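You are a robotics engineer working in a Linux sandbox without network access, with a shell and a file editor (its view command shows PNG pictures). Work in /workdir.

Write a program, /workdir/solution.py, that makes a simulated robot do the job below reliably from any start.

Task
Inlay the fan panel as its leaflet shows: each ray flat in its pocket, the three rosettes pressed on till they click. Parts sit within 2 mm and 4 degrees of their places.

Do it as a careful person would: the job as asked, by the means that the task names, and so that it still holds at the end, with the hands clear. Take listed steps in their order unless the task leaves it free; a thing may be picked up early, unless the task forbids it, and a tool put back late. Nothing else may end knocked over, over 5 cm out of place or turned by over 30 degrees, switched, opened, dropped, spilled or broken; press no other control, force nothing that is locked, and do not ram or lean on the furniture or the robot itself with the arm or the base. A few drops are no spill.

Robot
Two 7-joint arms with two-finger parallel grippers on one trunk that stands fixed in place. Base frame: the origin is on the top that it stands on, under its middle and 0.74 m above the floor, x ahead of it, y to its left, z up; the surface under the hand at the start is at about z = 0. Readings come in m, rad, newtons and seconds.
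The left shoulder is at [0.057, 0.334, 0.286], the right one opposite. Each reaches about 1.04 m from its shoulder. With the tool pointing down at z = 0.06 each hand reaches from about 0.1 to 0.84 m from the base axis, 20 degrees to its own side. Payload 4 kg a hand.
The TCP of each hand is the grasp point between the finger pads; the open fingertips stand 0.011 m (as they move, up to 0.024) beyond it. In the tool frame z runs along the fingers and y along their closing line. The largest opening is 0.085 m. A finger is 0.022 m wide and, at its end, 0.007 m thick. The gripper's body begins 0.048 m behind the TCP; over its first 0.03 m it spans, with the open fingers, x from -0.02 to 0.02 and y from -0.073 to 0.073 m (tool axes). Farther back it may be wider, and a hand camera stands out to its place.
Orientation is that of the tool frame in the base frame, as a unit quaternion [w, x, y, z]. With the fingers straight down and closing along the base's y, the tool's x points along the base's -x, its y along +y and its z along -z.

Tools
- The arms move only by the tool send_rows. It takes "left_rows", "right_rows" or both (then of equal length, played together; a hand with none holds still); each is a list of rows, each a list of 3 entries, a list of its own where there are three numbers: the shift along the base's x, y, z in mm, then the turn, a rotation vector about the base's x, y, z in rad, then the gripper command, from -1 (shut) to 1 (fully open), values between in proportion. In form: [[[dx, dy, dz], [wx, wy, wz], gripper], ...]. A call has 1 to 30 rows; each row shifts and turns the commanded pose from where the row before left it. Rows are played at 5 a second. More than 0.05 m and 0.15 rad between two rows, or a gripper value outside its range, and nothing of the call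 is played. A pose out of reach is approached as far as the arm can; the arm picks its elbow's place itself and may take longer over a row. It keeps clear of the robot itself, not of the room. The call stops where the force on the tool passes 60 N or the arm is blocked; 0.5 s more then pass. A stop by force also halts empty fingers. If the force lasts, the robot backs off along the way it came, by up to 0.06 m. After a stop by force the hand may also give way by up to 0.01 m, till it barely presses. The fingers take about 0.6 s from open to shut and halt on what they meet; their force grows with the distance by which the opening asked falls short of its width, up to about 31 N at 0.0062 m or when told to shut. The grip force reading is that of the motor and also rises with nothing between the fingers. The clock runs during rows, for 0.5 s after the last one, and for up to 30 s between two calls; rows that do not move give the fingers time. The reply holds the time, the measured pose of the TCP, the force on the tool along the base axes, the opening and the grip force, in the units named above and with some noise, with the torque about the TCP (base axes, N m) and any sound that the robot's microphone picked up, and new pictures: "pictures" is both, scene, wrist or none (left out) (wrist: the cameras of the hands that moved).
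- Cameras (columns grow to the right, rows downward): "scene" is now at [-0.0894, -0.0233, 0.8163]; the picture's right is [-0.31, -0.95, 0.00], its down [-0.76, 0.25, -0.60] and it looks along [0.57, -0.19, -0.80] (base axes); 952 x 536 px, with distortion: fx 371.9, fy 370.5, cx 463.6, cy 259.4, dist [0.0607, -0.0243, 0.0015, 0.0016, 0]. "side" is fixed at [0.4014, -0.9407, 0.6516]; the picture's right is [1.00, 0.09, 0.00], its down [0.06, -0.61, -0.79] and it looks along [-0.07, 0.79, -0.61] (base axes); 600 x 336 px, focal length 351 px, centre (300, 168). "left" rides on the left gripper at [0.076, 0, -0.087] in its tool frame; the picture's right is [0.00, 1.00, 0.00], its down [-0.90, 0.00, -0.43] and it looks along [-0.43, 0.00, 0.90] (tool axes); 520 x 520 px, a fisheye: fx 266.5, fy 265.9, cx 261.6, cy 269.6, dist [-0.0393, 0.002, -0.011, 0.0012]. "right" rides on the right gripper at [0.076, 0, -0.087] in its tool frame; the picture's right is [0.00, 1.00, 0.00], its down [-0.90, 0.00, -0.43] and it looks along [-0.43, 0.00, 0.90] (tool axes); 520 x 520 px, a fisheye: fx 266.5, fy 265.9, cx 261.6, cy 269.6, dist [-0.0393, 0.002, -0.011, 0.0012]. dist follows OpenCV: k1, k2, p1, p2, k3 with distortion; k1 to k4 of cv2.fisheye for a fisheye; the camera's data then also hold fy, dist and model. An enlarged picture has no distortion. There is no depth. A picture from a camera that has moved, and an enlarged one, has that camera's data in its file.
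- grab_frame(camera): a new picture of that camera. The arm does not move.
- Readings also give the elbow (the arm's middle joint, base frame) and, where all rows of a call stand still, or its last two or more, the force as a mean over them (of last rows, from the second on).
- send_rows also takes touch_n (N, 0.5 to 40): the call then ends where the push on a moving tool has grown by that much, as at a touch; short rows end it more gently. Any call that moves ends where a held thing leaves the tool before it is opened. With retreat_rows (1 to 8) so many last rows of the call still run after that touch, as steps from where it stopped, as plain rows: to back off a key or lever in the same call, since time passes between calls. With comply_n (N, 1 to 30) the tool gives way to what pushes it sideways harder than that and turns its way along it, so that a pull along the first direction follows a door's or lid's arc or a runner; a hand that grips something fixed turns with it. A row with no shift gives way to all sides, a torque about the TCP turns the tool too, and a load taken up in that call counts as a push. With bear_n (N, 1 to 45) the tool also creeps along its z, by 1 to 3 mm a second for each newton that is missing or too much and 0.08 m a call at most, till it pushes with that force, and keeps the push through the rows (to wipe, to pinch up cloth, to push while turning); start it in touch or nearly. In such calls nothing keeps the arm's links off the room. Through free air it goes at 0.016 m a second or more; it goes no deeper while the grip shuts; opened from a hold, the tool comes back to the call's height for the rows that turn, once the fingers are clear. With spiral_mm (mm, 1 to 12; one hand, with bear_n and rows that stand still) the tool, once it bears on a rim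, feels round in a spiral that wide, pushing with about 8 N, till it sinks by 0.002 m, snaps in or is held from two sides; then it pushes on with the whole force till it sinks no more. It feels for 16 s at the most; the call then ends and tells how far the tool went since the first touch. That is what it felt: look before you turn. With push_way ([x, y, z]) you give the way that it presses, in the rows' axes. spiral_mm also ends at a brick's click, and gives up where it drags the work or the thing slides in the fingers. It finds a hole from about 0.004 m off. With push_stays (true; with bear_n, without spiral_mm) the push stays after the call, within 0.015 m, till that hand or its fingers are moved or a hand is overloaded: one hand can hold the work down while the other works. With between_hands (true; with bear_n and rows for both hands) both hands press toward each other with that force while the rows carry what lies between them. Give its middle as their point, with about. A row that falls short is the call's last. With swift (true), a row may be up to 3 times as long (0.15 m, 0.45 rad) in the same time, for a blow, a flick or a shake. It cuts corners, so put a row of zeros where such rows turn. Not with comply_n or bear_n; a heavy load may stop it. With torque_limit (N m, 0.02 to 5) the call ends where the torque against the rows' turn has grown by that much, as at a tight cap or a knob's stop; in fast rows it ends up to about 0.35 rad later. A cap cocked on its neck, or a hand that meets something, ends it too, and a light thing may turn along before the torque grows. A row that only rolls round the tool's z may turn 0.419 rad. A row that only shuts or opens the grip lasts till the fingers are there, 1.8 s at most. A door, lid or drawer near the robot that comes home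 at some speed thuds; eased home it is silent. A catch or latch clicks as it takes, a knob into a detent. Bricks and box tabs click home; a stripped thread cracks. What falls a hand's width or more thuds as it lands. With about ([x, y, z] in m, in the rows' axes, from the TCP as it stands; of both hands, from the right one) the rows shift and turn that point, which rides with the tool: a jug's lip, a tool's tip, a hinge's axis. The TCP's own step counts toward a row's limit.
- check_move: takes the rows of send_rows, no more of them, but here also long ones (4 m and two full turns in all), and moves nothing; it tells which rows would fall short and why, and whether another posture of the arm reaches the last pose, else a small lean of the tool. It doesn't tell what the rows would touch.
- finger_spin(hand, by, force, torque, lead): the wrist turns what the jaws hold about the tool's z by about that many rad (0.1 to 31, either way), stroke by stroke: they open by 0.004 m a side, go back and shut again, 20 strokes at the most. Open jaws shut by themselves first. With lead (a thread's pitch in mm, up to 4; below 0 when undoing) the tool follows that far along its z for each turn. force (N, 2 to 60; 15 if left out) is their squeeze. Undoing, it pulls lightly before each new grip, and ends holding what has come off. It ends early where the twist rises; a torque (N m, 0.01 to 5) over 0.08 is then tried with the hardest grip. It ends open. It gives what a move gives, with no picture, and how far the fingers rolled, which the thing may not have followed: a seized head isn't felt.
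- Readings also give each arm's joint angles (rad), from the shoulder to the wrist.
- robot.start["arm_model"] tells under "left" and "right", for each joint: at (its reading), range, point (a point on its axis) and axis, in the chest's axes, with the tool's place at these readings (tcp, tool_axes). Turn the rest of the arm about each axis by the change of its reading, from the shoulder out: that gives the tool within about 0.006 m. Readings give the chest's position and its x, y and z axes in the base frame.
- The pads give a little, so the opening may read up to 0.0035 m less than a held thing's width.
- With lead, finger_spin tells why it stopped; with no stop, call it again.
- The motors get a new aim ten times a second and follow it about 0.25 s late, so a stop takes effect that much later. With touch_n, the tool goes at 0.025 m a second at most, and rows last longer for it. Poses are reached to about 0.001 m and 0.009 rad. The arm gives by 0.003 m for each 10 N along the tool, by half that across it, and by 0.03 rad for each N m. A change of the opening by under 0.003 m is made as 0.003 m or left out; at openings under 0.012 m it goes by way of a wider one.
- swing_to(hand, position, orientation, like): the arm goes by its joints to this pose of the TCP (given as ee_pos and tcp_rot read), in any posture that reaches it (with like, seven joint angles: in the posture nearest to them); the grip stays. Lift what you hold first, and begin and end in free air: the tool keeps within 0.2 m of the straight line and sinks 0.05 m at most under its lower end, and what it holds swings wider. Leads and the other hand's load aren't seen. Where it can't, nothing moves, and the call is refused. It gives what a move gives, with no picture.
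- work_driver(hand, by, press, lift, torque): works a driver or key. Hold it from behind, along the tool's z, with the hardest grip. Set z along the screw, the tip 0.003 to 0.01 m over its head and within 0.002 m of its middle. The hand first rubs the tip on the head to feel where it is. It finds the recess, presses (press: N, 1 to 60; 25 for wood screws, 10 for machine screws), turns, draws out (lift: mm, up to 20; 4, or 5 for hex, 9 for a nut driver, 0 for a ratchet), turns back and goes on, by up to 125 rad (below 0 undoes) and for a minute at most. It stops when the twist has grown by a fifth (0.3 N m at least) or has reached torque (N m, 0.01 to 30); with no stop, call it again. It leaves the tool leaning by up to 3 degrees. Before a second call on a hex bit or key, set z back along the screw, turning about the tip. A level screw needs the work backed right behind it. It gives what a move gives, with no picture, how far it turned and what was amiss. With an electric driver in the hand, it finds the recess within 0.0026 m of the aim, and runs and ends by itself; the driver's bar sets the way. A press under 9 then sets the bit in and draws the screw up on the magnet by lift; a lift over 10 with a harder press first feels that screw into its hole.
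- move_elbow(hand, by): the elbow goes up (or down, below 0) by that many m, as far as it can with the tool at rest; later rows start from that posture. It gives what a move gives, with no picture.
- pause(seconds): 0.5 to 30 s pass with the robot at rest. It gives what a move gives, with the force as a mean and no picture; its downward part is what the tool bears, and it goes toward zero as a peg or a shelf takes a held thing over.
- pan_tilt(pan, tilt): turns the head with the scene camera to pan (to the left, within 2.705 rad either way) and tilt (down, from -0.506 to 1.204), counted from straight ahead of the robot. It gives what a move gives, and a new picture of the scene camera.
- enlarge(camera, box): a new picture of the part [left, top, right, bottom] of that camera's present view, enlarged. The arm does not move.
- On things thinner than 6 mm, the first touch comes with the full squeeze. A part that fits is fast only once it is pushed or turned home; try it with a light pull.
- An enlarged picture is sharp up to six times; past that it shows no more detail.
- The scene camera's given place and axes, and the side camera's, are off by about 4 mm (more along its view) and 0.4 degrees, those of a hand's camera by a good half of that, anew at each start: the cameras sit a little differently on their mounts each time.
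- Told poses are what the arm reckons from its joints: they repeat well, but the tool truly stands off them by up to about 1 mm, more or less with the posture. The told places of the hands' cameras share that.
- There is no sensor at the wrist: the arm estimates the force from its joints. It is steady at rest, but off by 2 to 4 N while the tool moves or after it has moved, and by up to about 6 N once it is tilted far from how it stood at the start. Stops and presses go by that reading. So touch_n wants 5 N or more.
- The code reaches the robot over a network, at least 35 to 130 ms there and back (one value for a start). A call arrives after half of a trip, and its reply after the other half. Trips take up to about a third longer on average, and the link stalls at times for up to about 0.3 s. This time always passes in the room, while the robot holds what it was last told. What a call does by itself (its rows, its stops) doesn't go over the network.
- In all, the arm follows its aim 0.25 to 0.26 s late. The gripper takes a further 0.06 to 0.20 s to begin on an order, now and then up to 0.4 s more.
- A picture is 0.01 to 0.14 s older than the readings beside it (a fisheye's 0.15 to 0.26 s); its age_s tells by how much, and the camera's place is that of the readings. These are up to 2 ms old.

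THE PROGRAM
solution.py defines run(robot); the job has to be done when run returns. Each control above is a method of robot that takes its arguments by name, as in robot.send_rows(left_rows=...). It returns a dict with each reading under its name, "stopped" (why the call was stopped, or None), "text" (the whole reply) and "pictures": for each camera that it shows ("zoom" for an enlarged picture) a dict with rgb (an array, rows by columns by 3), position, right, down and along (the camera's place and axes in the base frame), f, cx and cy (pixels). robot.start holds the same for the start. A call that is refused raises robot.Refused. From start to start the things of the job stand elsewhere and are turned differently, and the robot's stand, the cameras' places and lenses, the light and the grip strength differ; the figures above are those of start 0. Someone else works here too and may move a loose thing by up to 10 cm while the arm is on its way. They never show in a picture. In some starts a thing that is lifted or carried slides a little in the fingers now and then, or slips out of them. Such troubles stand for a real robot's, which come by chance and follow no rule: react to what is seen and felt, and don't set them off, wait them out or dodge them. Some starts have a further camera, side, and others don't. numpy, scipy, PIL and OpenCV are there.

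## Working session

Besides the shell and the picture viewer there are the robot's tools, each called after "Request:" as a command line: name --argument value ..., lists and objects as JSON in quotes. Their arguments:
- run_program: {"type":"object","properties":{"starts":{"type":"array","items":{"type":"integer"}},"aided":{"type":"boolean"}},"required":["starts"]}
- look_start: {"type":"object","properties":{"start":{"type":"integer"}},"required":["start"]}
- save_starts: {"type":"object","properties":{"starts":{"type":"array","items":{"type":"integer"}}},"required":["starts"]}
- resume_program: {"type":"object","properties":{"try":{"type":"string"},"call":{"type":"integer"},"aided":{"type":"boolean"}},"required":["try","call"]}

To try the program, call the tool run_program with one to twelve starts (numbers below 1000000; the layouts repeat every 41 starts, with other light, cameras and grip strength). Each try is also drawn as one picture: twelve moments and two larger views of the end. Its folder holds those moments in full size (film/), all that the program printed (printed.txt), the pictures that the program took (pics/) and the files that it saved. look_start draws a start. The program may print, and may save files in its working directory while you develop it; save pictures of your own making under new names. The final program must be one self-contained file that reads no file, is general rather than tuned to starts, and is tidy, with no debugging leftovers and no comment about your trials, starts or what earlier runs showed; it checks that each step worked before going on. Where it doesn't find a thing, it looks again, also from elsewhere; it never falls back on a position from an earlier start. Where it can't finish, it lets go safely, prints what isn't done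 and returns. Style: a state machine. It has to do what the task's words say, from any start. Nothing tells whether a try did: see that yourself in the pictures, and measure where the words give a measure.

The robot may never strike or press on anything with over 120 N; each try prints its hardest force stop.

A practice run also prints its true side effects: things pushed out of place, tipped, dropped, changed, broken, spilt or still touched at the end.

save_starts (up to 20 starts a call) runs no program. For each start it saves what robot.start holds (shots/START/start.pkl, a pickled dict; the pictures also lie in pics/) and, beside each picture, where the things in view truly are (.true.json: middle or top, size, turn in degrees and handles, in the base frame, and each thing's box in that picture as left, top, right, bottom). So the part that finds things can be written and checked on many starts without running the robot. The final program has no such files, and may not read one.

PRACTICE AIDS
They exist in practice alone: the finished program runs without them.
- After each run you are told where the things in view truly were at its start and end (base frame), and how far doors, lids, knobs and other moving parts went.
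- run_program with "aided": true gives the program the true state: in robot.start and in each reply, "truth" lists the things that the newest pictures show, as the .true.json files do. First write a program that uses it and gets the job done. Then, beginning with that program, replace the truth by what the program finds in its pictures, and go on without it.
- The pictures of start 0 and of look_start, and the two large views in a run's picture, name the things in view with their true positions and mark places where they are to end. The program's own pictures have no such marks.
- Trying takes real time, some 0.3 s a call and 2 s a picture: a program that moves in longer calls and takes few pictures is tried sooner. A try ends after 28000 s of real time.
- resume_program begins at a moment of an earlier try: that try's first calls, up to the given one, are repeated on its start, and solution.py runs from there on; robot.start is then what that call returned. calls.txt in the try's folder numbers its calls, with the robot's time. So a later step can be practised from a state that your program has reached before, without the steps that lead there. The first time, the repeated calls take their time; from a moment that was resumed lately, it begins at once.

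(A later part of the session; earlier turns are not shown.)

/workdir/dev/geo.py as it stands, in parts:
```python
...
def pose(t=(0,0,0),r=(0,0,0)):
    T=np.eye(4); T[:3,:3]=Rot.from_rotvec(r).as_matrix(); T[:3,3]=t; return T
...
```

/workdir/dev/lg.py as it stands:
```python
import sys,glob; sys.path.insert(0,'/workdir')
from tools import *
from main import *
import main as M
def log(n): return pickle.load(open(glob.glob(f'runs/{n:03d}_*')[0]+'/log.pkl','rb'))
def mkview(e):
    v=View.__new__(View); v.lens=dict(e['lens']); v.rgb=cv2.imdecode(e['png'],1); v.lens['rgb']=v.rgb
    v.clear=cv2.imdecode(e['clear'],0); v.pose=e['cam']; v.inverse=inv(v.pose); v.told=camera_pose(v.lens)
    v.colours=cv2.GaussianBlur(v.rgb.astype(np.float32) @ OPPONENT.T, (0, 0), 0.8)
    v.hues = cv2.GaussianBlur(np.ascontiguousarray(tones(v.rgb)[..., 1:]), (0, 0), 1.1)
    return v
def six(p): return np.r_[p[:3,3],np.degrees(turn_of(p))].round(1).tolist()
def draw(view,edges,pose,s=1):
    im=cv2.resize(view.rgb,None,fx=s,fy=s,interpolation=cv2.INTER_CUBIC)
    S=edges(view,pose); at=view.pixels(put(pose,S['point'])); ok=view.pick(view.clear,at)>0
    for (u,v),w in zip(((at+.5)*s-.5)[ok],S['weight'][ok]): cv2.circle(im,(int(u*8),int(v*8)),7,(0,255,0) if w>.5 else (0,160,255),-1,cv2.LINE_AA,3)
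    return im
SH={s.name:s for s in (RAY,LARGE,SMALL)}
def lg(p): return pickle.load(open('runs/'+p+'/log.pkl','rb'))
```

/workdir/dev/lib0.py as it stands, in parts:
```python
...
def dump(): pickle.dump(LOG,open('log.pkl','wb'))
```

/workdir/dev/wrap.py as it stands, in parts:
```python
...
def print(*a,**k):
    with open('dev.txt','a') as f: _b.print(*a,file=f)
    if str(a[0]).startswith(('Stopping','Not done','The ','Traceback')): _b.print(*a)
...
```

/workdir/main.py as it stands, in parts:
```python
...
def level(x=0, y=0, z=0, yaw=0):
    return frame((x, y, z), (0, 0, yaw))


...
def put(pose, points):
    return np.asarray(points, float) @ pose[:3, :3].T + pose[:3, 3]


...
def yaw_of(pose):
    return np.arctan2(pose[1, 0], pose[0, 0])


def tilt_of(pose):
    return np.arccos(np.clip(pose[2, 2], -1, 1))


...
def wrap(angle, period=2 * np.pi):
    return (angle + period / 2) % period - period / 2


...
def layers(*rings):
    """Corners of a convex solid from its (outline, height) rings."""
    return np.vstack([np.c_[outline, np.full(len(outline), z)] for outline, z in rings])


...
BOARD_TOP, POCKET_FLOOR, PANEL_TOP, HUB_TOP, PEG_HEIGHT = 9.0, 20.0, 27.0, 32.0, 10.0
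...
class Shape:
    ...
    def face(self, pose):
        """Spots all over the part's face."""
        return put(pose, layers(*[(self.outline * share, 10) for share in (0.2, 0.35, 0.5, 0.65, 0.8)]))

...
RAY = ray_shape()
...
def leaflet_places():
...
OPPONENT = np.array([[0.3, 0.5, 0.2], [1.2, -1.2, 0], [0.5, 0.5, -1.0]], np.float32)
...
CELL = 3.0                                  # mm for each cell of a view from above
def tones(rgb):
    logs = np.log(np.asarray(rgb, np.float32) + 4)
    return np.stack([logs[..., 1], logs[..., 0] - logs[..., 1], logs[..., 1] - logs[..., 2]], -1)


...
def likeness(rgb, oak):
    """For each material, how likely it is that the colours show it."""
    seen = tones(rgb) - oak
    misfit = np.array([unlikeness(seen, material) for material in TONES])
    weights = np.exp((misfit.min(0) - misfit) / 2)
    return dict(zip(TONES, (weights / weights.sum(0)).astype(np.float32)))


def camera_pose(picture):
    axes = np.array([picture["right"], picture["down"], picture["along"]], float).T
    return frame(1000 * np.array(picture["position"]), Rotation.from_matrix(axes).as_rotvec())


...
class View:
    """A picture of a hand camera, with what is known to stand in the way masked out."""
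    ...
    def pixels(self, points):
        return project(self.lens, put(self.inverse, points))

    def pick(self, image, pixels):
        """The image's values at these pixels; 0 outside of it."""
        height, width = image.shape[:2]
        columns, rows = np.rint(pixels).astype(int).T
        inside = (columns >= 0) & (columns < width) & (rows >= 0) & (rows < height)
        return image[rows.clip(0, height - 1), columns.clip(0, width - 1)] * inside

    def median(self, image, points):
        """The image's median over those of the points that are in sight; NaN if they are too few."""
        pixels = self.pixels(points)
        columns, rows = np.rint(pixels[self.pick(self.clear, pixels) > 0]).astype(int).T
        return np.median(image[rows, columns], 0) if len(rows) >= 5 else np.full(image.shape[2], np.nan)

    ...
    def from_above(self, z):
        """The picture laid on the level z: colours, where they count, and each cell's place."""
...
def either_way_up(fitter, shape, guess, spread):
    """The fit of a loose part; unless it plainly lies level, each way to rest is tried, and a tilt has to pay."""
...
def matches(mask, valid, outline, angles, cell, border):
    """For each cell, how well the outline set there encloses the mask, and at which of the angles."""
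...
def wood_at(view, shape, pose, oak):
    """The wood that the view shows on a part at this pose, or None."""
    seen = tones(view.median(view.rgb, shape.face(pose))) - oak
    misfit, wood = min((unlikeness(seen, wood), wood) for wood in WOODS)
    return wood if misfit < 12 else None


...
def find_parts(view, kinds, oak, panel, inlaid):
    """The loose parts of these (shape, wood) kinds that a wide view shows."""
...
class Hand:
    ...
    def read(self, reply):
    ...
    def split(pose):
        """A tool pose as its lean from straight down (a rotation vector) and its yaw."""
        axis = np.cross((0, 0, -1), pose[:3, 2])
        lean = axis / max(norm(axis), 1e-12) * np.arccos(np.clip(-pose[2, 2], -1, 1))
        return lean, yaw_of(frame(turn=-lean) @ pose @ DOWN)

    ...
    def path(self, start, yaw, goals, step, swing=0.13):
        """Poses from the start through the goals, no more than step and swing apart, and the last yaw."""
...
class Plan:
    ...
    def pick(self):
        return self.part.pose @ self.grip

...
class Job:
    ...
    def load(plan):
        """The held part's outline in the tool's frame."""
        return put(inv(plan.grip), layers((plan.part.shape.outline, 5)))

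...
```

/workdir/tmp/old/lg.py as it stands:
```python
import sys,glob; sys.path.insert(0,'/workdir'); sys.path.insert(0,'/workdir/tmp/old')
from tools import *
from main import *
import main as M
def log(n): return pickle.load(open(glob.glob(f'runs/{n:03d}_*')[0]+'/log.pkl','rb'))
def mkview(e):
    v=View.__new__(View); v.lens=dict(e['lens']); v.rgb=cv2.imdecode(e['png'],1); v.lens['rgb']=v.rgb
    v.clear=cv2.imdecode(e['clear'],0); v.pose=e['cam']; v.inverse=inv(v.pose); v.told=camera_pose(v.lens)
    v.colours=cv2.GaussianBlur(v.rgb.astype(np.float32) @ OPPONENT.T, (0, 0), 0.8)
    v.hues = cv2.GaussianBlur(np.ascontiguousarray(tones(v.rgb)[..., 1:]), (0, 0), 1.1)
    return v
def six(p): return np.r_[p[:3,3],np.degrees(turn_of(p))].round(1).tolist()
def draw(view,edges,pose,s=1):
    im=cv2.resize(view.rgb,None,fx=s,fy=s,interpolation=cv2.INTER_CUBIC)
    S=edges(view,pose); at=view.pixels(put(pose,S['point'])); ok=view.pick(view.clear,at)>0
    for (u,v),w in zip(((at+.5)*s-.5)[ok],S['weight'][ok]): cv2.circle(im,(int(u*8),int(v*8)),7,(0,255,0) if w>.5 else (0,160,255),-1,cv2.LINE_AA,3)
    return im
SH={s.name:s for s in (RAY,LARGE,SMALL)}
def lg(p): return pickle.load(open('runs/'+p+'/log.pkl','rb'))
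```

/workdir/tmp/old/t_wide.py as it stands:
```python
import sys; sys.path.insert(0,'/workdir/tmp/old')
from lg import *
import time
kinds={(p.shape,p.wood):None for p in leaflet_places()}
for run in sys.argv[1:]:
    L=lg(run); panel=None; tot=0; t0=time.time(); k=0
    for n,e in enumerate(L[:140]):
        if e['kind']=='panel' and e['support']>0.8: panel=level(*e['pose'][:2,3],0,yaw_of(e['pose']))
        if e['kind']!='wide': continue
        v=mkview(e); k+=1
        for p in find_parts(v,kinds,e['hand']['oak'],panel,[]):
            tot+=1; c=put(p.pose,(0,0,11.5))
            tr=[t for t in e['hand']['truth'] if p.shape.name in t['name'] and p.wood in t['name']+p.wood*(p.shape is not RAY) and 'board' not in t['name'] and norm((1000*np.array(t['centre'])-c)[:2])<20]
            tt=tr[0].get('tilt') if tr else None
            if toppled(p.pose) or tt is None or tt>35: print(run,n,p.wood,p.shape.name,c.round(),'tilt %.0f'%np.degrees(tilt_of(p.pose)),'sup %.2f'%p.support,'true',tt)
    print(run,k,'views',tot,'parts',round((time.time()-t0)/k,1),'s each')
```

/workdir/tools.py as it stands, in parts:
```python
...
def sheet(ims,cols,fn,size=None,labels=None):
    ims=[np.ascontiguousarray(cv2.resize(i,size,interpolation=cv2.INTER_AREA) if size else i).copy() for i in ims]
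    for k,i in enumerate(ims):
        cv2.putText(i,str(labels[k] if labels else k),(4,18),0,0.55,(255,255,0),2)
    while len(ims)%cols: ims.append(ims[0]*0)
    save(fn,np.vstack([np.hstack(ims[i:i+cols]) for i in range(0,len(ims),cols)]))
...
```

```bash
cd /workdir && for r in 113 114 117 119; do echo == $r; grep -E "survey|parts \[|calib |approach|tone" runs/047_start$r/dev.txt | cut -c1-210 | head -60; done
```

```text
== 113
    calib [ 2.05  0.61  2.09 -0.04  0.11  0.04] [287.0, -88.0, 0.0, -0.0, -0.0, -93.4] 0.6
    calib [ 0.57  0.52 -3.09 -0.04  0.37 -0.15] [287.3, -86.9, 0.0, -0.0, -0.0, -93.0] 1.44
[44 c17] survey leaflet None
    #7 parts [('wr', 355, 192, 0.95), ('wr', 355, 192, 0.91), ('lr', 415, 192, 0.77), ('cr', 235, 191, 0.99), ('ws', 434, 323, 0.92), ('ws', 254, 312, 0.98)]
    #8 parts [('wr', 355, 191, 0.99), ('wr', 519, 194, 0.96), ('cr', 234, 190, 0.82), ('ws', 432, 322, 1.0), ('ws', 253, 311, 0.93)]
    #9 parts [('wr', 385, -384, 0.95), ('wr', 377, -387, 0.75), ('cr', 315, -383, 0.99), ('cl', 291, -529, 0.99)]
    #10 parts [('wr', 386, -384, 0.99), ('lr', 507, -456, 0.95), ('cr', 315, -383, 0.77), ('cl', 290, -529, 0.96)]
[75 c30] approach right walnut ray in pocket 1 cost 11 from [355. 191.   9.] lean 0
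      tone walnut [-0.64  0.11 -0.25]
[112 c56] approach left walnut ray in pocket 9 cost 8 from [519. 194.   9.] lean 0
      tone walnut [-1.    0.01 -0.42]
[146 c81] approach right walnut ray in pocket 5 cost 6 from [ 386. -384.   10.] lean 0
      tone walnut [-0.99 -0.   -0.39]
[186 c108] approach right cherry ray in pocket 3 cost 12 from [ 315. -383.    7.] lean 0
      tone cherry [-0.77  0.25 -0.05]
[221 c134] approach left cherry ray in pocket 7 cost 11 from [235. 191.   8.] lean 5
      tone cherry [-0.32  0.3   0.06]
[258 c161] approach left lime ray in pocket 8 cost 6 from [415. 192.   8.] lean 0
      tone lime [ 0.25 -0.12 -0.24]
[293 c186] approach right lime ray in pocket 2 cost 5 from [ 507. -456.    5.] lean 0
      tone lime [-0.3  -0.14 -0.26]
[326 c209] survey leaflet None
    #69 parts [('cl', 291, -528, 0.99)]
    #70 parts [('cl', 289, -529, 0.98)]
    #71 parts [('ws', 434, 322, 0.93), ('ws', 254, 311, 0.96)]
    #72 parts [('ws', 433, 322, 0.97), ('ws', 254, 310, 0.9)]
[344 c221] survey leaflet None
    #73 parts []
    #74 parts [('ws', 431, 325, 0.88)]
    #75 parts [('ws', 432, 321, 0.98), ('ws', 253, 310, 0.88)]
    #76 parts [('ws', 434, 321, 0.9), ('ws', 254, 310, 0.95)]
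    #77 parts [('ws', 434, 322, 0.94), ('ws', 255, 312, 0.94)]
    #78 parts [('lr', 245, -386, 0.92)]
    #79 parts [('cl', 290, -530, 0.99)]
    #80 parts [('cl', 289, -529, 0.99)]
    #81 parts [('cl', 291, -527, 1.0)]
    #82 parts [('lr', 244, -384, 0.99), ('cl', 291, -530, 0.99)]
[390 c250] approach left lime ray in pocket 6 cost 31 from [ 244. -384.    7.] lean 10
      tone lime [-0.11 -0.15 -0.26]
    #86 parts [('lr', 243, -373, 0.98), ('cl', 294, -526, 1.0)]
[410 c264] approach left lime ray in pocket 6 cost 33 from [ 243. -373.    7.] lean 5
      tone lime [-0.22 -0.12 -0.25]
[436 c286] survey leaflet None
    #94 parts [('ws', 434, 322, 0.93), ('ws', 255, 312, 0.97)]
    #95 parts [('ws', 433, 322, 0.97), ('ws', 254, 310, 0.91)]
    #96 parts [('cl', 291, -529, 1.0)]
    #97 parts [('cl', 290, -529, 0.99)]
[457 c298] survey leaflet None
    #98 parts []
    #99 parts []
    #100 parts [('cl', 289, -529, 1.0)]
    #101 parts [('cl', 291, -527, 1.0)]
    #102 parts [('cl', 292, -530, 0.99)]
    #103 parts []
    #104 parts [('ws', 431, 324, 0.93)]
    #105 parts [('ws', 433, 321, 0.99), ('ws', 254, 310, 0.88)]
    #106 parts [('ws', 434, 321, 0.93), ('ws', 254, 310, 0.96)]
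    #107 parts [('ws', 432, 322, 0.92), ('ws', 254, 312, 0.92)]
[503 c324] survey leaflet None
    #108 parts []
== 114
    calib [-0.53  2.52 -2.63  0.12  0.04 -0.02] [238.1, -101.3, 0.0, 0.0, 0.0, -86.2] 1.16
    calib [ 2.78  0.4  -1.09 -0.14  0.23  0.05] [239.4, -102.7, 0.0, 0.0, 0.0, -86.1] 1.2
[44 c17] survey leaflet None
    #7 parts [('wr', 353, 190, 0.93), ('wr', 522, 244, 0.95), ('cr', 232, 186, 0.99), ('ws', 339, 310, 0.98), ('ws', 252, 294, 0.96)]
    #8 parts [('wr', 353, 189, 0.99), ('wr', 525, 243, 0.99), ('lr', 294, 186, 0.76), ('cr', 233, 183, 0.97), ('ws', 251, 291, 0.94), ('ws', 338, 308, 0.89)]
    #9 parts [('wr', 388, -451, 0.9), ('cr', 315, -383, 0.99), ('cl', 243, -563, 0.99)]
    #10 parts [('wr', 389, -451, 0.99), ('cr', 314, -382, 0.79), ('cl', 242, -563, 0.97)]
[86 c32] approach left walnut ray in pocket 9 cost 19 from [525. 243.   7.] lean 6
      tone walnut [-0.41  0.13 -0.22]
[125 c58] approach right walnut ray in pocket 5 cost 16 from [353. 189.   9.] lean 0
      tone walnut [-0.32  0.07 -0.24]
[153 c81] approach right walnut ray in pocket 1 cost 13 from [ 389. -451.   11.] lean 5
      tone walnut [-0.76  0.02 -0.33]
[191 c108] approach right cherry ray in pocket 3 cost 12 from [ 315. -383.    7.] lean 0
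      tone cherry [-0.43  0.25 -0.02]
[222 c133] approach left cherry ray in pocket 7 cost 11 from [232. 186.   8.] lean 5
      tone cherry [-0.36  0.24 -0.06]
[260 c161] approach left lime ray in pocket 8 cost 1 from [294. 186.   9.] lean 2
      tone lime [ 0.26 -0.12 -0.25]
[286 c184] survey leaflet None
    #58 parts [('ws', 338, 310, 0.97), ('ws', 251, 294, 0.98)]
    #59 parts [('ws', 251, 293, 0.94), ('ws', 338, 309, 0.94)]
    #60 parts [('cl', 242, -563, 1.0)]
    #61 parts [('cl', 242, -564, 0.98)]
[308 c196] survey leaflet None
    #62 parts []
    #63 parts []
    #64 parts [('cl', 241, -563, 0.99)]
    #65 parts [('cl', 242, -562, 0.91)]
    #66 parts [('cl', 243, -563, 0.98)]
    #67 parts []
    #68 parts [('ws', 337, 310, 0.93), ('ws', 251, 292, 0.9), ('ws', 695, -127, 0.72)]
    #69 parts [('ws', 251, 292, 0.9), ('ws', 338, 308, 0.91)]
    #70 parts [('ws', 339, 309, 0.99), ('ws', 252, 292, 0.98)]
    #71 parts [('ws', 251, 294, 0.94), ('ws', 338, 310, 0.96)]
[356 c222] survey leaflet None
    #72 parts []
    #73 parts [('lr', 211, -366, 0.76)]
    #74 parts [('cl', 241, -563, 1.0)]
    #75 parts [('cl', 242, -563, 0.86)]
    #76 parts [('cl', 243, -563, 0.99)]
    #77 parts [('lr', 411, 191, 0.8)]
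    #78 parts [('ws', 250, 293, 0.9)]
    #79 parts [('ws', 251, 293, 0.92), ('ws', 338, 309, 0.95)]
    #80 parts [('ws', 339, 309, 1.0), ('ws', 251, 292, 0.91)]
    #81 parts [('ws', 338, 309, 0.94), ('ws', 251, 293, 0.89)]
[402 c249] approach left lime ray in pocket 6 cost 27 from [411. 191.   9.] lean 0
      tone lime [ 0.36 -0.21 -0.37]
[433 c274] approach left lime ray in pocket 4 cost 28 from [ 211. -366.    9.] lean 10
      tone lime [ 0.36 -0.21 -0.34]
[458 c296] survey leaflet None
    #99 parts [('ws', 339, 310, 0.97), ('ws', 251, 294, 0.97)]
    #100 parts [('ws', 251, 293, 0.94), ('ws', 338, 309, 0.94)]
    #101 parts [('cl', 243, -563, 1.0)]
    #102 parts [('cl', 242, -564, 0.98)]
[478 c308] survey leaflet None
    #103 parts []
    #104 parts []
    #105 parts [('cl', 241, -563, 0.99)]
    #106 parts [('cl', 243, -563, 0.87)]
== 117
    calib [ 1.59 -0.17  2.39 -0.13  0.11  0.05] [295.6, -45.9, 0.0, -0.0, -0.0, -91.0] 0.86
    calib [ 1.04 -0.74 -2.1  -0.11  0.09  0.02] [295.0, -44.9, 0.0, -0.0, -0.0, -91.1] 0.78
[47 c19] survey leaflet [529.32  -7.88   0.  ]
    #8 parts [('wr', 351, 238, 0.94), ('wr', 483, 279, 0.98), ('cr', 230, 236, 0.99), ('ws', 339, 359, 0.98), ('ws', 248, 357, 0.96)]
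    #9 parts [('wr', 482, 280, 0.99), ('wr', 350, 239, 0.99), ('lr', 410, 240, 0.98), ('cr', 229, 236, 0.81), ('ws', 247, 357, 0.91), ('ws', 337, 359, 1.0)]
    #10 parts [('wr', 386, -335, 0.92), ('lr', 246, -334, 0.99), ('cr', 316, -334, 0.99), ('cl', 366, -500, 1.0)]
    #11 parts [('wr', 386, -335, 1.0), ('lr', 520, -405, 0.99), ('lr', 247, -335, 0.71), ('cr', 316, -334, 0.86), ('cl', 365, -500, 0.99)]
[82 c34] approach left walnut ray in pocket 9 cost 11 from [482. 280.   8.] lean 0
      tone walnut [-0.42  0.02 -0.3 ]
[115 c59] approach right walnut ray in pocket 1 cost 11 from [ 386. -335.    9.] lean 0
      tone walnut [-0.75  0.01 -0.29]
[154 c86] approach left walnut ray in pocket 5 cost 6 from [350. 239.   9.] lean 0
      tone walnut [-0.36  0.01 -0.29]
[200 c115] approach right cherry ray in pocket 7 cost 22 from [ 316. -334.    6.] lean 0
      tone cherry [-0.29  0.21 -0.11]
[230 c139] approach right cherry ray in pocket 3 cost 14 from [230. 236.   8.] lean 10
      tone cherry [-0.31  0.28 -0.07]
[272 c167] approach left lime ray in pocket 8 cost 24 from [410. 240.   7.] lean 0
      tone lime [ 0.44 -0.14 -0.23]
[300 c192] approach right lime ray in pocket 2 cost 23 from [ 520. -405.    6.] lean 0
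      tone lime [ 0.1  -0.13 -0.24]
[334 c218] approach left lime ray in pocket 6 cost 20 from [ 246. -334.    6.] lean 0
      tone lime [ 0.28 -0.15 -0.22]
[364 c241] survey leaflet [529.32  -7.88   0.  ]
    #77 parts [('ws', 338, 359, 0.98), ('ws', 247, 357, 0.96)]
    #78 parts [('lr', 289, 236, 0.77), ('ws', 247, 356, 0.92), ('ws', 337, 358, 0.97)]
    #79 parts [('cl', 366, -499, 1.0)]
    #80 parts [('cl', 365, -500, 1.0)]
[384 c254] approach right lime ray in pocket 4 cost 29 from [289. 236.   5.] lean 24
      tone lime [ 0.08 -0.11 -0.18]
[415 c279] approach right large rosette cost 0 from [ 366. -499.    6.] lean 0
      tone cherry [-0.31  0.23 -0.06]
[460 c309] approach left left small rosette cost 18 from [338. 359.   4.] lean 0
      tone walnut [-0.6   0.03 -0.29]
[486 c334] approach left right small rosette cost 18 from [247. 357.   4.] lean 10
      tone walnut [-0.49  0.01 -0.28]
== 119
    calib [ 0.81  1.22  0.9  -0.01 -0.03  0.02] [260.3, -46.1, 0.0, 0.0, 0.0, -86.6] 0.54
    calib [ 0.82  0.74 -3.9   0.07 -0.01  0.03] [261.5, -45.8, 0.0, 0.0, 0.0, -86.5] 0.53
[47 c17] survey leaflet [521.45 -45.75   0.  ]
    #7 parts [('wr', 356, 241, 0.96), ('wr', 487, 295, 0.98), ('lr', 296, 241, 0.98), ('cr', 235, 241, 0.99), ('ws', 374, 345, 0.95), ('ws', 286, 371, 0.99)]
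    #8 parts [('wr', 488, 295, 0.99), ('wr', 356, 242, 0.99), ('lr', 297, 240, 0.75), ('lr', 416, 241, 0.98), ('cr', 236, 241, 0.93), ('ws', 373, 345, 0.95), ('ws', 286, 371, 0.93)]
    #9 parts [('wr', 380, -322, 0.91), ('cr', 310, -322, 0.99), ('cl', 355, -477, 1.0)]
    #10 parts [('wr', 379, -323, 1.0), ('lr', 493, -414, 0.98), ('cr', 310, -322, 0.89), ('cl', 353, -478, 1.0)]
[86 c32] approach left walnut ray in pocket 9 cost 11 from [488. 295.   8.] lean 0
      tone walnut [-0.51  0.03 -0.29]
[117 c57] approach right walnut ray in pocket 1 cost 11 from [ 379. -323.    9.] lean 0
    #23 parts [('wr', 381, -366, 0.99), ('lr', 495, -413, 0.93), ('cr', 310, -321, 0.93), ('cl', 354, -477, 1.0)]
[132 c65] approach right walnut ray in pocket 1 cost 9 from [ 381. -366.    9.] lean 0
      tone walnut [-0.72  0.05 -0.27]
[170 c92] approach left walnut ray in pocket 5 cost 6 from [356. 242.   9.] lean 0
      tone walnut [-0.56  0.05 -0.29]
[216 c121] approach right cherry ray in pocket 3 cost 22 from [ 310. -322.    7.] lean 0
      tone cherry [-0.36  0.28  0.02]
[245 c146] approach left cherry ray in pocket 7 cost 21 from [235. 241.   8.] lean 15
      tone cherry [-0.27  0.24 -0.03]
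[282 c173] approach left lime ray in pocket 8 cost 7 from [416. 241.   7.] lean 0
      tone lime [ 0.35 -0.12 -0.26]
[307 c196] approach left lime ray in pocket 6 cost 6 from [296. 241.   4.] lean 0
      tone lime [ 0.28 -0.12 -0.24]
[340 c222] approach right lime ray in pocket 2 cost 4 from [ 493. -414.    8.] lean 0
      tone lime [ 0.03 -0.12 -0.22]
[370 c244] survey leaflet [521.45 -45.75   0.  ]
    #75 parts [('cl', 354, -478, 1.0)]
    #76 parts [('cl', 353, -478, 1.0)]
    #77 parts [('ws', 375, 346, 0.95), ('ws', 287, 372, 0.97)]
    #78 parts [('ws', 285, 370, 0.94), ('ws', 372, 344, 0.98)]
[388 c256] survey leaflet [521.45 -45.75   0.  ]
    #79 parts []
    #80 parts [('ws', 372, 346, 0.95), ('ws', 284, 371, 0.93)]
    #81 parts [('ws', 285, 369, 0.94), ('ws', 372, 343, 0.98)]
    #82 parts [('ws', 374, 344, 0.99), ('ws', 286, 369, 0.98)]
    #83 parts [('ws', 286, 371, 0.92), ('ws', 374, 345, 0.95)]
    #84 parts []
    #85 parts [('cl', 354, -480, 0.99)]
    #86 parts [('cl', 352, -477, 1.0)]
    #87 parts [('cl', 354, -476, 1.0)]
    #88 parts [('lr', 241, -322, 0.98), ('cl', 356, -478, 1.0)]
[432 c283] approach left lime ray in pocket 4 cost 22 from [ 241. -322.    6.] lean 0
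      tone lime [ 0.14 -0.12 -0.23]
[471 c311] approach right large rosette cost 1 from [ 356. -478.    6.] lean 0
      tone cherry [-0.46  0.25 -0.03]
[514 c341] approach left left small rosette cost 14 from [374. 344.   5.] lean 0
      tone walnut [-0.65  0.04 -0.27]
[544 c369] approach left right small rosette cost 14 from [286. 369.   3.] lean 5
      tone walnut [-0.76  0.04 -0.29]
```

```bash
cd /workdir && python3 - <<'E'
import sys,glob; sys.path.insert(0,'/workdir')
from tools import *
f=[('113',7),('113',8),('113',9),('114',7),('114',9),('119',9)]
ims=[cv2.imread(glob.glob(f'runs/047_start{r}/fit_{n:03d}_*')[0])[...,::-1] for r,n in f]
sheet(ims,3,'v.png',(520,520),['']*len(ims))
E
cat dev/t_wide.py; grep -l "leaflet None" runs/04*/dev.txt | wc -l; ls runs/04*/dev.txt | wc -l; grep -c "survey" runs/04*/dev.txt | grep -v ":1$"
```

```text
import sys; sys.path.insert(0,'/workdir/dev')
from lg import *
import time
kinds={(p.shape,p.wood):None for p in leaflet_places()}
for run in sys.argv[1:]:
    L=lg(run); panel=None; tot=0; t0=time.time(); k=0
    for n,e in enumerate(L[:140]):
        if e['kind']=='panel' and e['support']>0.8: panel=level(*e['pose'][:2,3],0,yaw_of(e['pose']))
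        if e['kind']!='wide': continue
        v=mkview(e); k+=1
        for p in find_parts(v,kinds,e['hand']['oak'],panel,[]):
            tot+=1; c=put(p.pose,(0,0,11.5))
            tr=[t for t in e['hand']['truth'] if p.shape.name in t['name'] and p.wood in t['name']+p.wood*(p.shape is not RAY) and 'board' not in t['name'] and norm((1000*np.array(t['centre'])-c)[:2])<20]
            tt=tr[0].get('tilt') if tr else None
            if toppled(p.pose) or tt is None or tt>35: print(run,n,p.wood,p.shape.name,c.round(),'tilt %.0f'%np.degrees(tilt_of(p.pose)),'sup %.2f'%p.support,'true',tt)
    print(run,k,'views',tot,'parts',round((time.time()-t0)/k,1),'s each')
10
51
runs/047_start113/dev.txt:8
runs/047_start114/dev.txt:8
runs/047_start117/dev.txt:2
runs/047_start119/dev.txt:3
```

View /workdir/v.png

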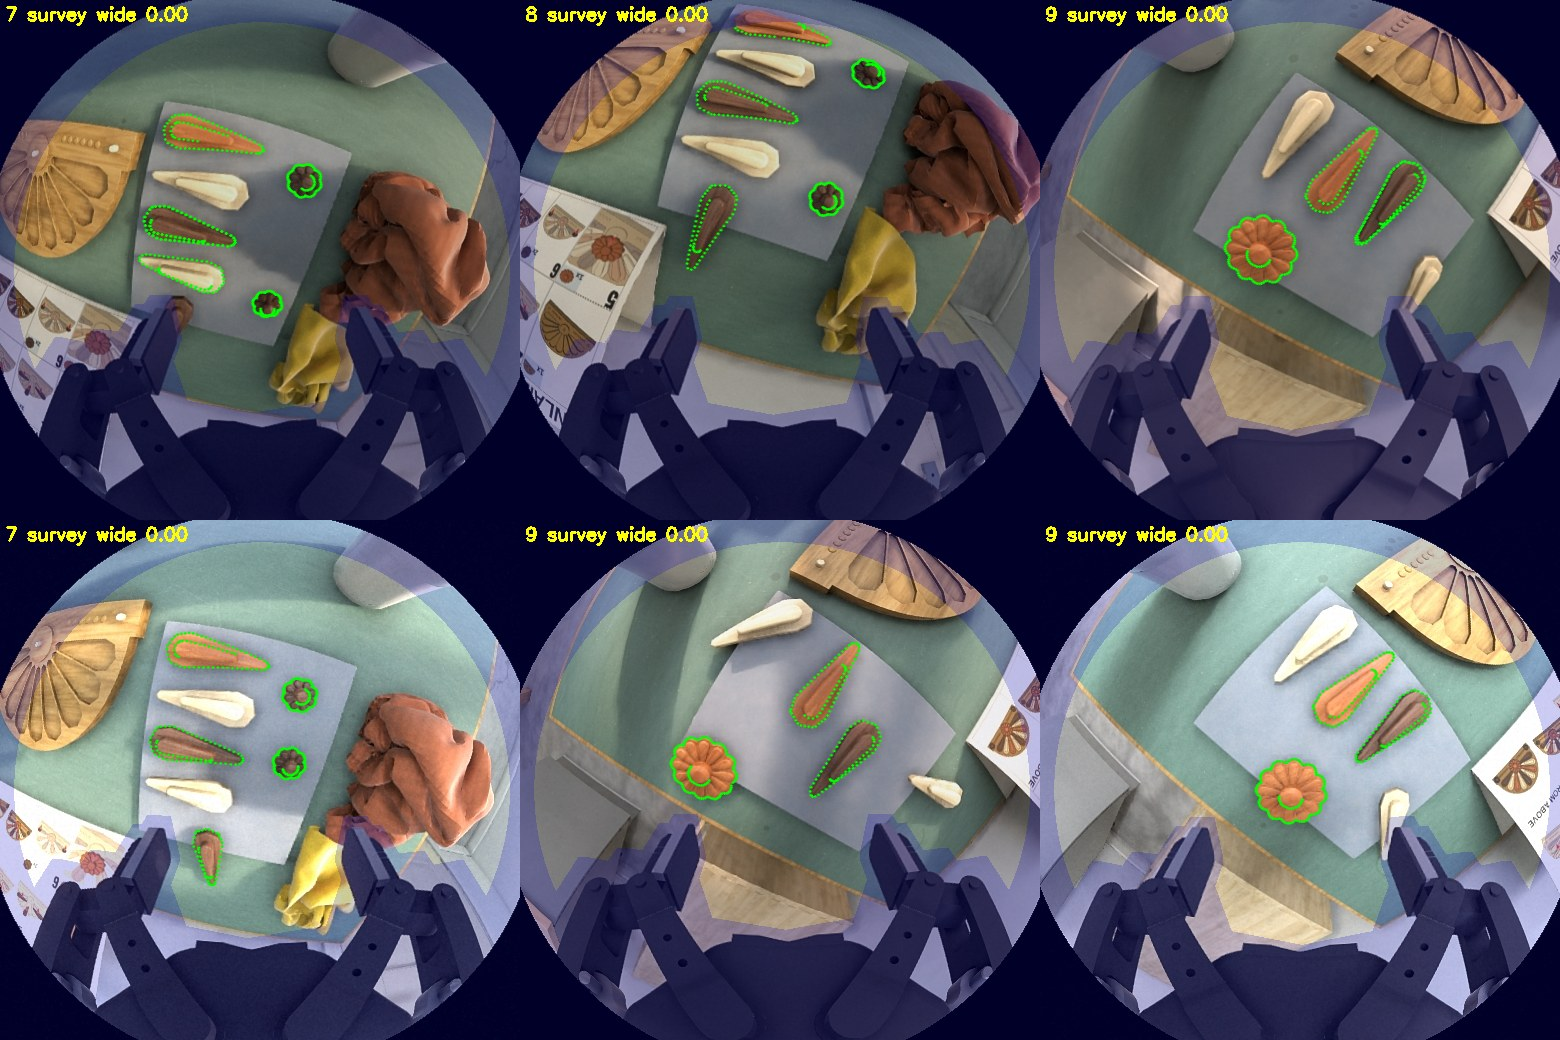

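```bash
cd /workdir && cat > dev/mkwide.py <<'E'
import sys,glob; sys.path.insert(0,'/workdir/dev')
from lg import *
out=[]
for d in sorted(glob.glob('runs/*/log.pkl')):
    run=d.split('/')[1]
    if run[:3] not in sys.argv[1:]: continue
    L=pickle.load(open(d,'rb')); panel=None; k=0
    for n,e in enumerate(L):
        if e['kind']=='panel' and e['support']>0.8: panel=level(*e['pose'][:2,3],0,yaw_of(e['pose']))
        if e['kind']=='wide' and e['hand']['truth'] and k<4: k+=1; out.append(dict(e,run=run,n=n,panel=panel))
print(len(out)); pickle.dump(out,open('tmp/wide.pkl','wb'))
E
python3 dev/mkwide.py 040 041 042 045 047 039
cat > /tmp/d.py <<'E'
import sys; sys.path.insert(0,'/workdir/dev')
from lg import *
S=pickle.load(open('tmp/wide.pkl','rb'))
for e in S:
    if e['run'] not in('047_start113','047_start114','047_start119'): continue
    v=mkview(e); oak=e['hand']['oak']; rgb,valid,places=v.from_above(BOARD_TOP+11); masks=likeness(rgb,oak)
    score,turned=matches(masks['lime'],valid,RAY.outline,np.arange(0,2*np.pi,np.radians(6)),CELL,10)
    for t in e['hand']['truth']:
        if t['name']!='lime ray' : continue
        c=1000*np.array(t['centre']); pose=level(*c[:2],c[2]-11.5,np.radians(t['yaw']))
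        vis=(v.pick(v.clear,v.pixels(put(pose,layers((RAY.outline,10)))))>0).mean()
        if vis<0.7: continue
        near=norm(places[...,:2]-c[:2],axis=-1)<15
        if not near.any(): continue
        cell=np.unravel_index(np.where(near,score,-1).argmax(),score.shape)
        p,s=either_way_up(partial(fit,[v],RAY.edges,reaches=(6,4,3,2,2)),RAY,level(*places[cell][:2],BOARD_TOP,turned[cell]),(10,10,4,0.15,0.1,0.2))
        print(e['run'],e['n'],c[:2],'score %.2f'%score[cell],'sup %.2f'%s,'tone',(tones(v.median(v.rgb,RAY.face(pose)))-oak).round(2),v.median(v.rgb,RAY.face(pose)),wood_at(v,RAY,p,oak),'oak',oak.round(2), 'err',(c-put(p,(0,0,11.5))).round(1),'turn err %.0f'%np.degrees(wrap(turned[cell]-yaw_of(pose))))
E
export OMP_NUM_THREADS=1 OPENBLAS_NUM_THREADS=1; python3 /tmp/d.py
```

```text
208
047_start113 7 [415. 190.] score 0.42 sup 0.77 tone [ 0.34 -0.17 -0.3 ] [205.5 185.  144.5] lime oak [4.9  0.27 0.54] err [ 0.2 -2.   1.2] turn err 0
047_start113 7 [295. 190.] score 0.29 sup 0.97 tone [ 0.42 -0.22 -0.31] [212. 200. 157.] lime oak [4.9  0.27 0.54] err [-0.9 -1.4  5.6] turn err 0
047_start113 8 [415. 190.] score 0.30 sup 0.99 tone [ 0.41 -0.2  -0.28] [215.  198.5 151.5] lime oak [4.9  0.27 0.54] err [ 0.3 -1.5  3.3] turn err 0
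047_start113 8 [295. 190.] score 0.35 sup 0.55 tone [ 0.36 -0.17 -0.28] [211. 189. 144.] lime oak [4.9  0.27 0.54] err [ 1.1 -0.   3. ] turn err 0
047_start113 9 [ 245. -383.] score 0.34 sup 0.99 tone [ 0.15 -0.16 -0.31] [206.  179.  138.5] lime oak [5.06 0.3  0.56] err [0.1 0.4 3. ] turn err 0
047_start113 10 [ 505. -456.] score 0.41 sup 0.95 tone [ 0.   -0.17 -0.31] [177. 154. 118.] lime oak [5.06 0.3  0.56] err [-2.   0.4  4.6] turn err -2
047_start114 7 [411. 192.] score 0.26 sup 0.80 tone [ 0.36 -0.21 -0.34] [255.  253.5 230. ] lime oak [5.19 0.22 0.44] err [-2.7  0.2  1.5] turn err 4
047_start114 7 [291. 188.] score 0.35 sup 0.99 tone [ 0.35 -0.21 -0.29] [254.  252.  216.5] lime oak [5.19 0.22 0.44] err [-2.   0.7  4.7] turn err -2
047_start114 8 [411. 192.] score 0.21 sup 0.81 tone [ 0.36 -0.21 -0.4 ] [255.  254.  244.5] lime oak [5.19 0.22 0.44] err [-1.6  0.8  2.1] turn err -2
047_start114 8 [291. 188.] score 0.42 sup 0.76 tone [ 0.33 -0.19 -0.25] [253. 247. 204.] lime oak [5.19 0.22 0.44] err [-2.4  2.7  0.2] turn err -2
047_start114 9 [ 211. -367.] score 0.34 sup 0.91 tone [ 0.46 -0.22 -0.29] [244.  234.5 198.5] lime oak [5.01 0.26 0.46] err [ 0.3 -1.3  4.8] turn err 1
047_start114 9 [ 545. -400.] score 0.27 sup 0.92 tone [ 0.42 -0.19 -0.27] [239. 224. 184.] lime oak [5.01 0.26 0.46] err [ 1.2 -0.6 -1.9] turn err -2
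047_start114 10 [ 545. -400.] score 0.36 sup 0.95 tone [ 0.31 -0.16 -0.25] [221.5 201.  162. ] lime oak [5.01 0.26 0.46] err [ 1.5 -1.1 -1.4] turn err -2
047_start119 7 [415. 240.] score 0.65 sup 0.67 tone [ 0.34 -0.13 -0.24] [208.  197.5 163. ] lime oak [4.96 0.18 0.43] err [-1.9 -1.   4.1] turn err 0
047_start119 7 [295. 240.] score 0.49 sup 0.98 tone [ 0.48 -0.13 -0.26] [239.  226.5 190. ] lime oak [4.96 0.18 0.43] err [-1.1 -0.6  5.5] turn err 0
047_start119 8 [415. 240.] score 0.43 sup 0.98 tone [ 0.54 -0.14 -0.25] [252.5 242.5 200.5] lime oak [4.96 0.18 0.43] err [-1.  -1.2  2.3] turn err 0
047_start119 8 [295. 240.] score 0.49 sup 0.75 tone [ 0.52 -0.13 -0.25] [248.5 235.5 195.5] lime oak [4.96 0.18 0.43] err [-2.1 -0.5 -0.7] turn err 0
047_start119 9 [ 241. -323.] score 0.28 sup 0.98 tone [ 0.21 -0.2  -0.33] [255. 255. 235.] lime oak [5.35 0.2  0.41] err [ 1.1 -0.6  1.2] turn err 0
047_start119 10 [ 495. -414.] score 0.46 sup 0.98 tone [ 0.21 -0.19 -0.24] [255. 254. 213.] lime oak [5.35 0.2  0.41] err [ 1.7 -0.1  2. ] turn err 3
```

```bash
cd /workdir && cat > dev/t_recall.py <<'E'
import sys; sys.path.insert(0,'/workdir')
import pickle, numpy as np, cv2, time
cv2.setNumThreads(1)
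exec(open(sys.argv[1]).read())
def mkview(e):
    v=View.__new__(View); v.lens=dict(e['lens']); v.rgb=cv2.imdecode(e['png'],1); v.lens['rgb']=v.rgb
    v.clear=cv2.imdecode(e['clear'],0); v.pose=e['cam']; v.inverse=inv(v.pose); v.told=camera_pose(v.lens)
    v.colours=cv2.GaussianBlur(v.rgb.astype(np.float32) @ OPPONENT.T, (0, 0), 0.8)
    v.hues = cv2.GaussianBlur(np.ascontiguousarray(tones(v.rgb)[..., 1:]), (0, 0), 1.1)
    return v
kinds={(p.shape,p.wood):None for p in leaflet_places()}
NAME=lambda sh,w: f'{w} ray' if sh is RAY else sh.name
S=pickle.load(open('tmp/wide.pkl','rb')); k,m=map(int,sys.argv[3].split('/')) if len(sys.argv)>3 else (0,1)
only=sys.argv[4] if len(sys.argv)>4 else None
if only: kinds={q:None for q in kinds if q[1] in only}
R=[]; FP=[]; t0=time.time()
for e in S[k::m]:
    v=mkview(e); oak=e['hand']['oak']; parts=find_parts(v,kinds,oak,e['panel'],[]); used=set()
    rgb,valid,places=v.from_above(BOARD_TOP+11)
    for sh,w in kinds:
        for t in e['hand']['truth']:
            if t['name']!=NAME(sh,w): continue
            c=1000*np.array(t['centre']); pose=level(*c[:2],c[2]-11.5,np.radians(t['yaw']))
            hit=[p for p in parts if (p.shape,p.wood)==(sh,w) and norm(put(p.pose,(0,0,11.5))[:2]-c[:2])<15]; used|={id(p) for p in hit}
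            vis=(v.pick(v.clear,v.pixels(put(pose,layers((sh.outline,10)))))>0).mean()
            if vis<0.85 or (norm(places[...,:2]-c[:2],axis=-1).min()>3) or np.abs(c[:2]-v.pose[:2,3]).max()>0.85*(v.pose[2,3]-20): continue
            b=max(hit,key=lambda p:p.support) if hit else None
            R.append((e['run'],e['n'],t['name'],c[:2].round().tolist(),b.support if b else 0,None if not b else (norm(put(b.pose,(0,0,11.5))[:2]-c[:2]),np.degrees(tilt_of(b.pose))-t['tilt'],np.degrees(wrap(yaw_of(b.pose)-yaw_of(pose),2*np.pi/sh.petals)))))
    FP+=[(e['run'],e['n'],p.wood,p.shape.name,p.pose[:3,3].round().tolist(),round(p.support,2)) for p in parts if id(p) not in used]
pickle.dump((R,FP,(time.time()-t0)/len(S[k::m])),open(f'tmp/rec_{sys.argv[2]}_{k}.pkl','wb'))
E
cat > dev/rec.sh <<'E'
#!/bin/bash
export OMP_NUM_THREADS=1 OPENBLAS_NUM_THREADS=1
python3 dev/t_recall.py $1 $2 0/2 $3 & python3 dev/t_recall.py $1 $2 1/2 $3; wait
python3 - $2 <<'P'
import pickle,sys,numpy as np
D=[pickle.load(open(f'tmp/rec_{sys.argv[1]}_{k}.pkl','rb')) for k in (0,1)]; R=D[0][0]+D[1][0]; FP=D[0][1]+D[1][1]
for n in sorted({r[2] for r in R}):
    q=[r for r in R if r[2]==n]; h=[r for r in q if r[4]]; E=np.array([r[5] for r in h])
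    print(n,len(h),'/',len(q),'sup %.2f'%np.mean([r[4] for r in h]),'xy>6:',(E[:,0]>6).sum(),'tilt>15:',(abs(E[:,1])>15).sum(),'yaw>10:',(abs(E[:,2])>10).sum())
print('FP',len(FP),sorted(FP)[:25],'t %.1f'%D[0][2])
print('miss',sorted((r[0],r[1],r[2][:2],r[3]) for r in R if not r[4])[:40])
P
E
chmod +x dev/rec.sh; time dev/rec.sh main.py base
```

```text
cherry ray 156 / 156 sup 0.93 xy>6: 0 tilt>15: 0 yaw>10: 0
large rosette 97 / 98 sup 0.99 xy>6: 0 tilt>15: 0 yaw>10: 0
lime ray 271 / 329 sup 0.91 xy>6: 1 tilt>15: 0 yaw>10: 0
small rosette 207 / 207 sup 0.96 xy>6: 0 tilt>15: 0 yaw>10: 0
walnut ray 274 / 275 sup 0.96 xy>6: 0 tilt>15: 2 yaw>10: 0
FP 2 [('040_start16', 7, 'walnut', 'small rosette', [471.0, 100.0, 11.0], np.float64(0.79)), ('041_start26', 7, 'walnut', 'small rosette', [475.0, 313.0, 10.0], np.float64(0.7))] t 3.2
miss [('039_start10', 8, 'li', [295.0, 240.0]), ('039_start11', 7, 'li', [415.0, 240.0]), ('039_start14', 7, 'li', [415.0, 190.0]), ('039_start15', 8, 'li', [293.0, 291.0]), ('039_start16', 7, 'li', [415.0, 140.0]), ('039_start16', 8, 'li', [295.0, 140.0]), ('039_start17', 7, 'li', [415.0, 240.0]), ('039_start17', 8, 'li', [295.0, 240.0]), ('040_start14', 7, 'li', [415.0, 190.0]), ('040_start14', 8, 'li', [295.0, 190.0]), ('040_start19', 7, 'li', [415.0, 190.0]), ('040_start19', 8, 'li', [295.0, 190.0]), ('040_start21', 7, 'li', [415.0, 190.0]), ('040_start22', 7, 'li', [415.0, 240.0]), ('040_start23', 8, 'li', [295.0, 240.0]), ('041_start25', 7, 'li', [415.0, 240.0]), ('041_start25', 9, 'li', [497.0, -413.0]), ('041_start27', 7, 'li', [415.0, 340.0]), ('041_start28', 7, 'li', [415.0, 240.0]), ('041_start28', 8, 'li', [295.0, 240.0]), ('041_start30', 7, 'li', [415.0, 190.0]), ('041_start30', 10, 'li', [514.0, -410.0]), ('042_start32', 7, 'li', [411.0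, 192.0]), ('042_start32', 8, 'li', [291.0, 188.0]), ('042_start33', 8, 'li', [295.0, 190.0]), ('042_start35', 7, 'li', [410.0, 239.0]), ('042_start36', 7, 'li', [415.0, 240.0]), ('042_start37', 7, 'li', [415.0, 240.0]), ('042_start37', 8, 'li', [295.0, 240.0]), ('042_start40', 7, 'li', [415.0, 140.0]), ('042_start40', 8, 'wa', [355.0, 140.0]), ('045_start100', 9, 'li', [497.0, -313.0]), ('045_start101', 8, 'li', [295.0, 190.0]), ('045_start103', 7, 'li', [415.0, 190.0]), ('045_start103', 8, 'li', [295.0, 190.0]), ('045_start105', 7, 'li', [415.0, 240.0]), ('045_start105', 8, 'li', [295.0, 240.0]), ('045_start106', 7, 'li', [415.0, 190.0]), ('045_start107', 7, 'li', [415.0, 240.0]), ('045_start108', 8, 'li', [295.0, 290.0])]
real	5m55.055s
user	11m12.326s
sys	0m1.170s
```

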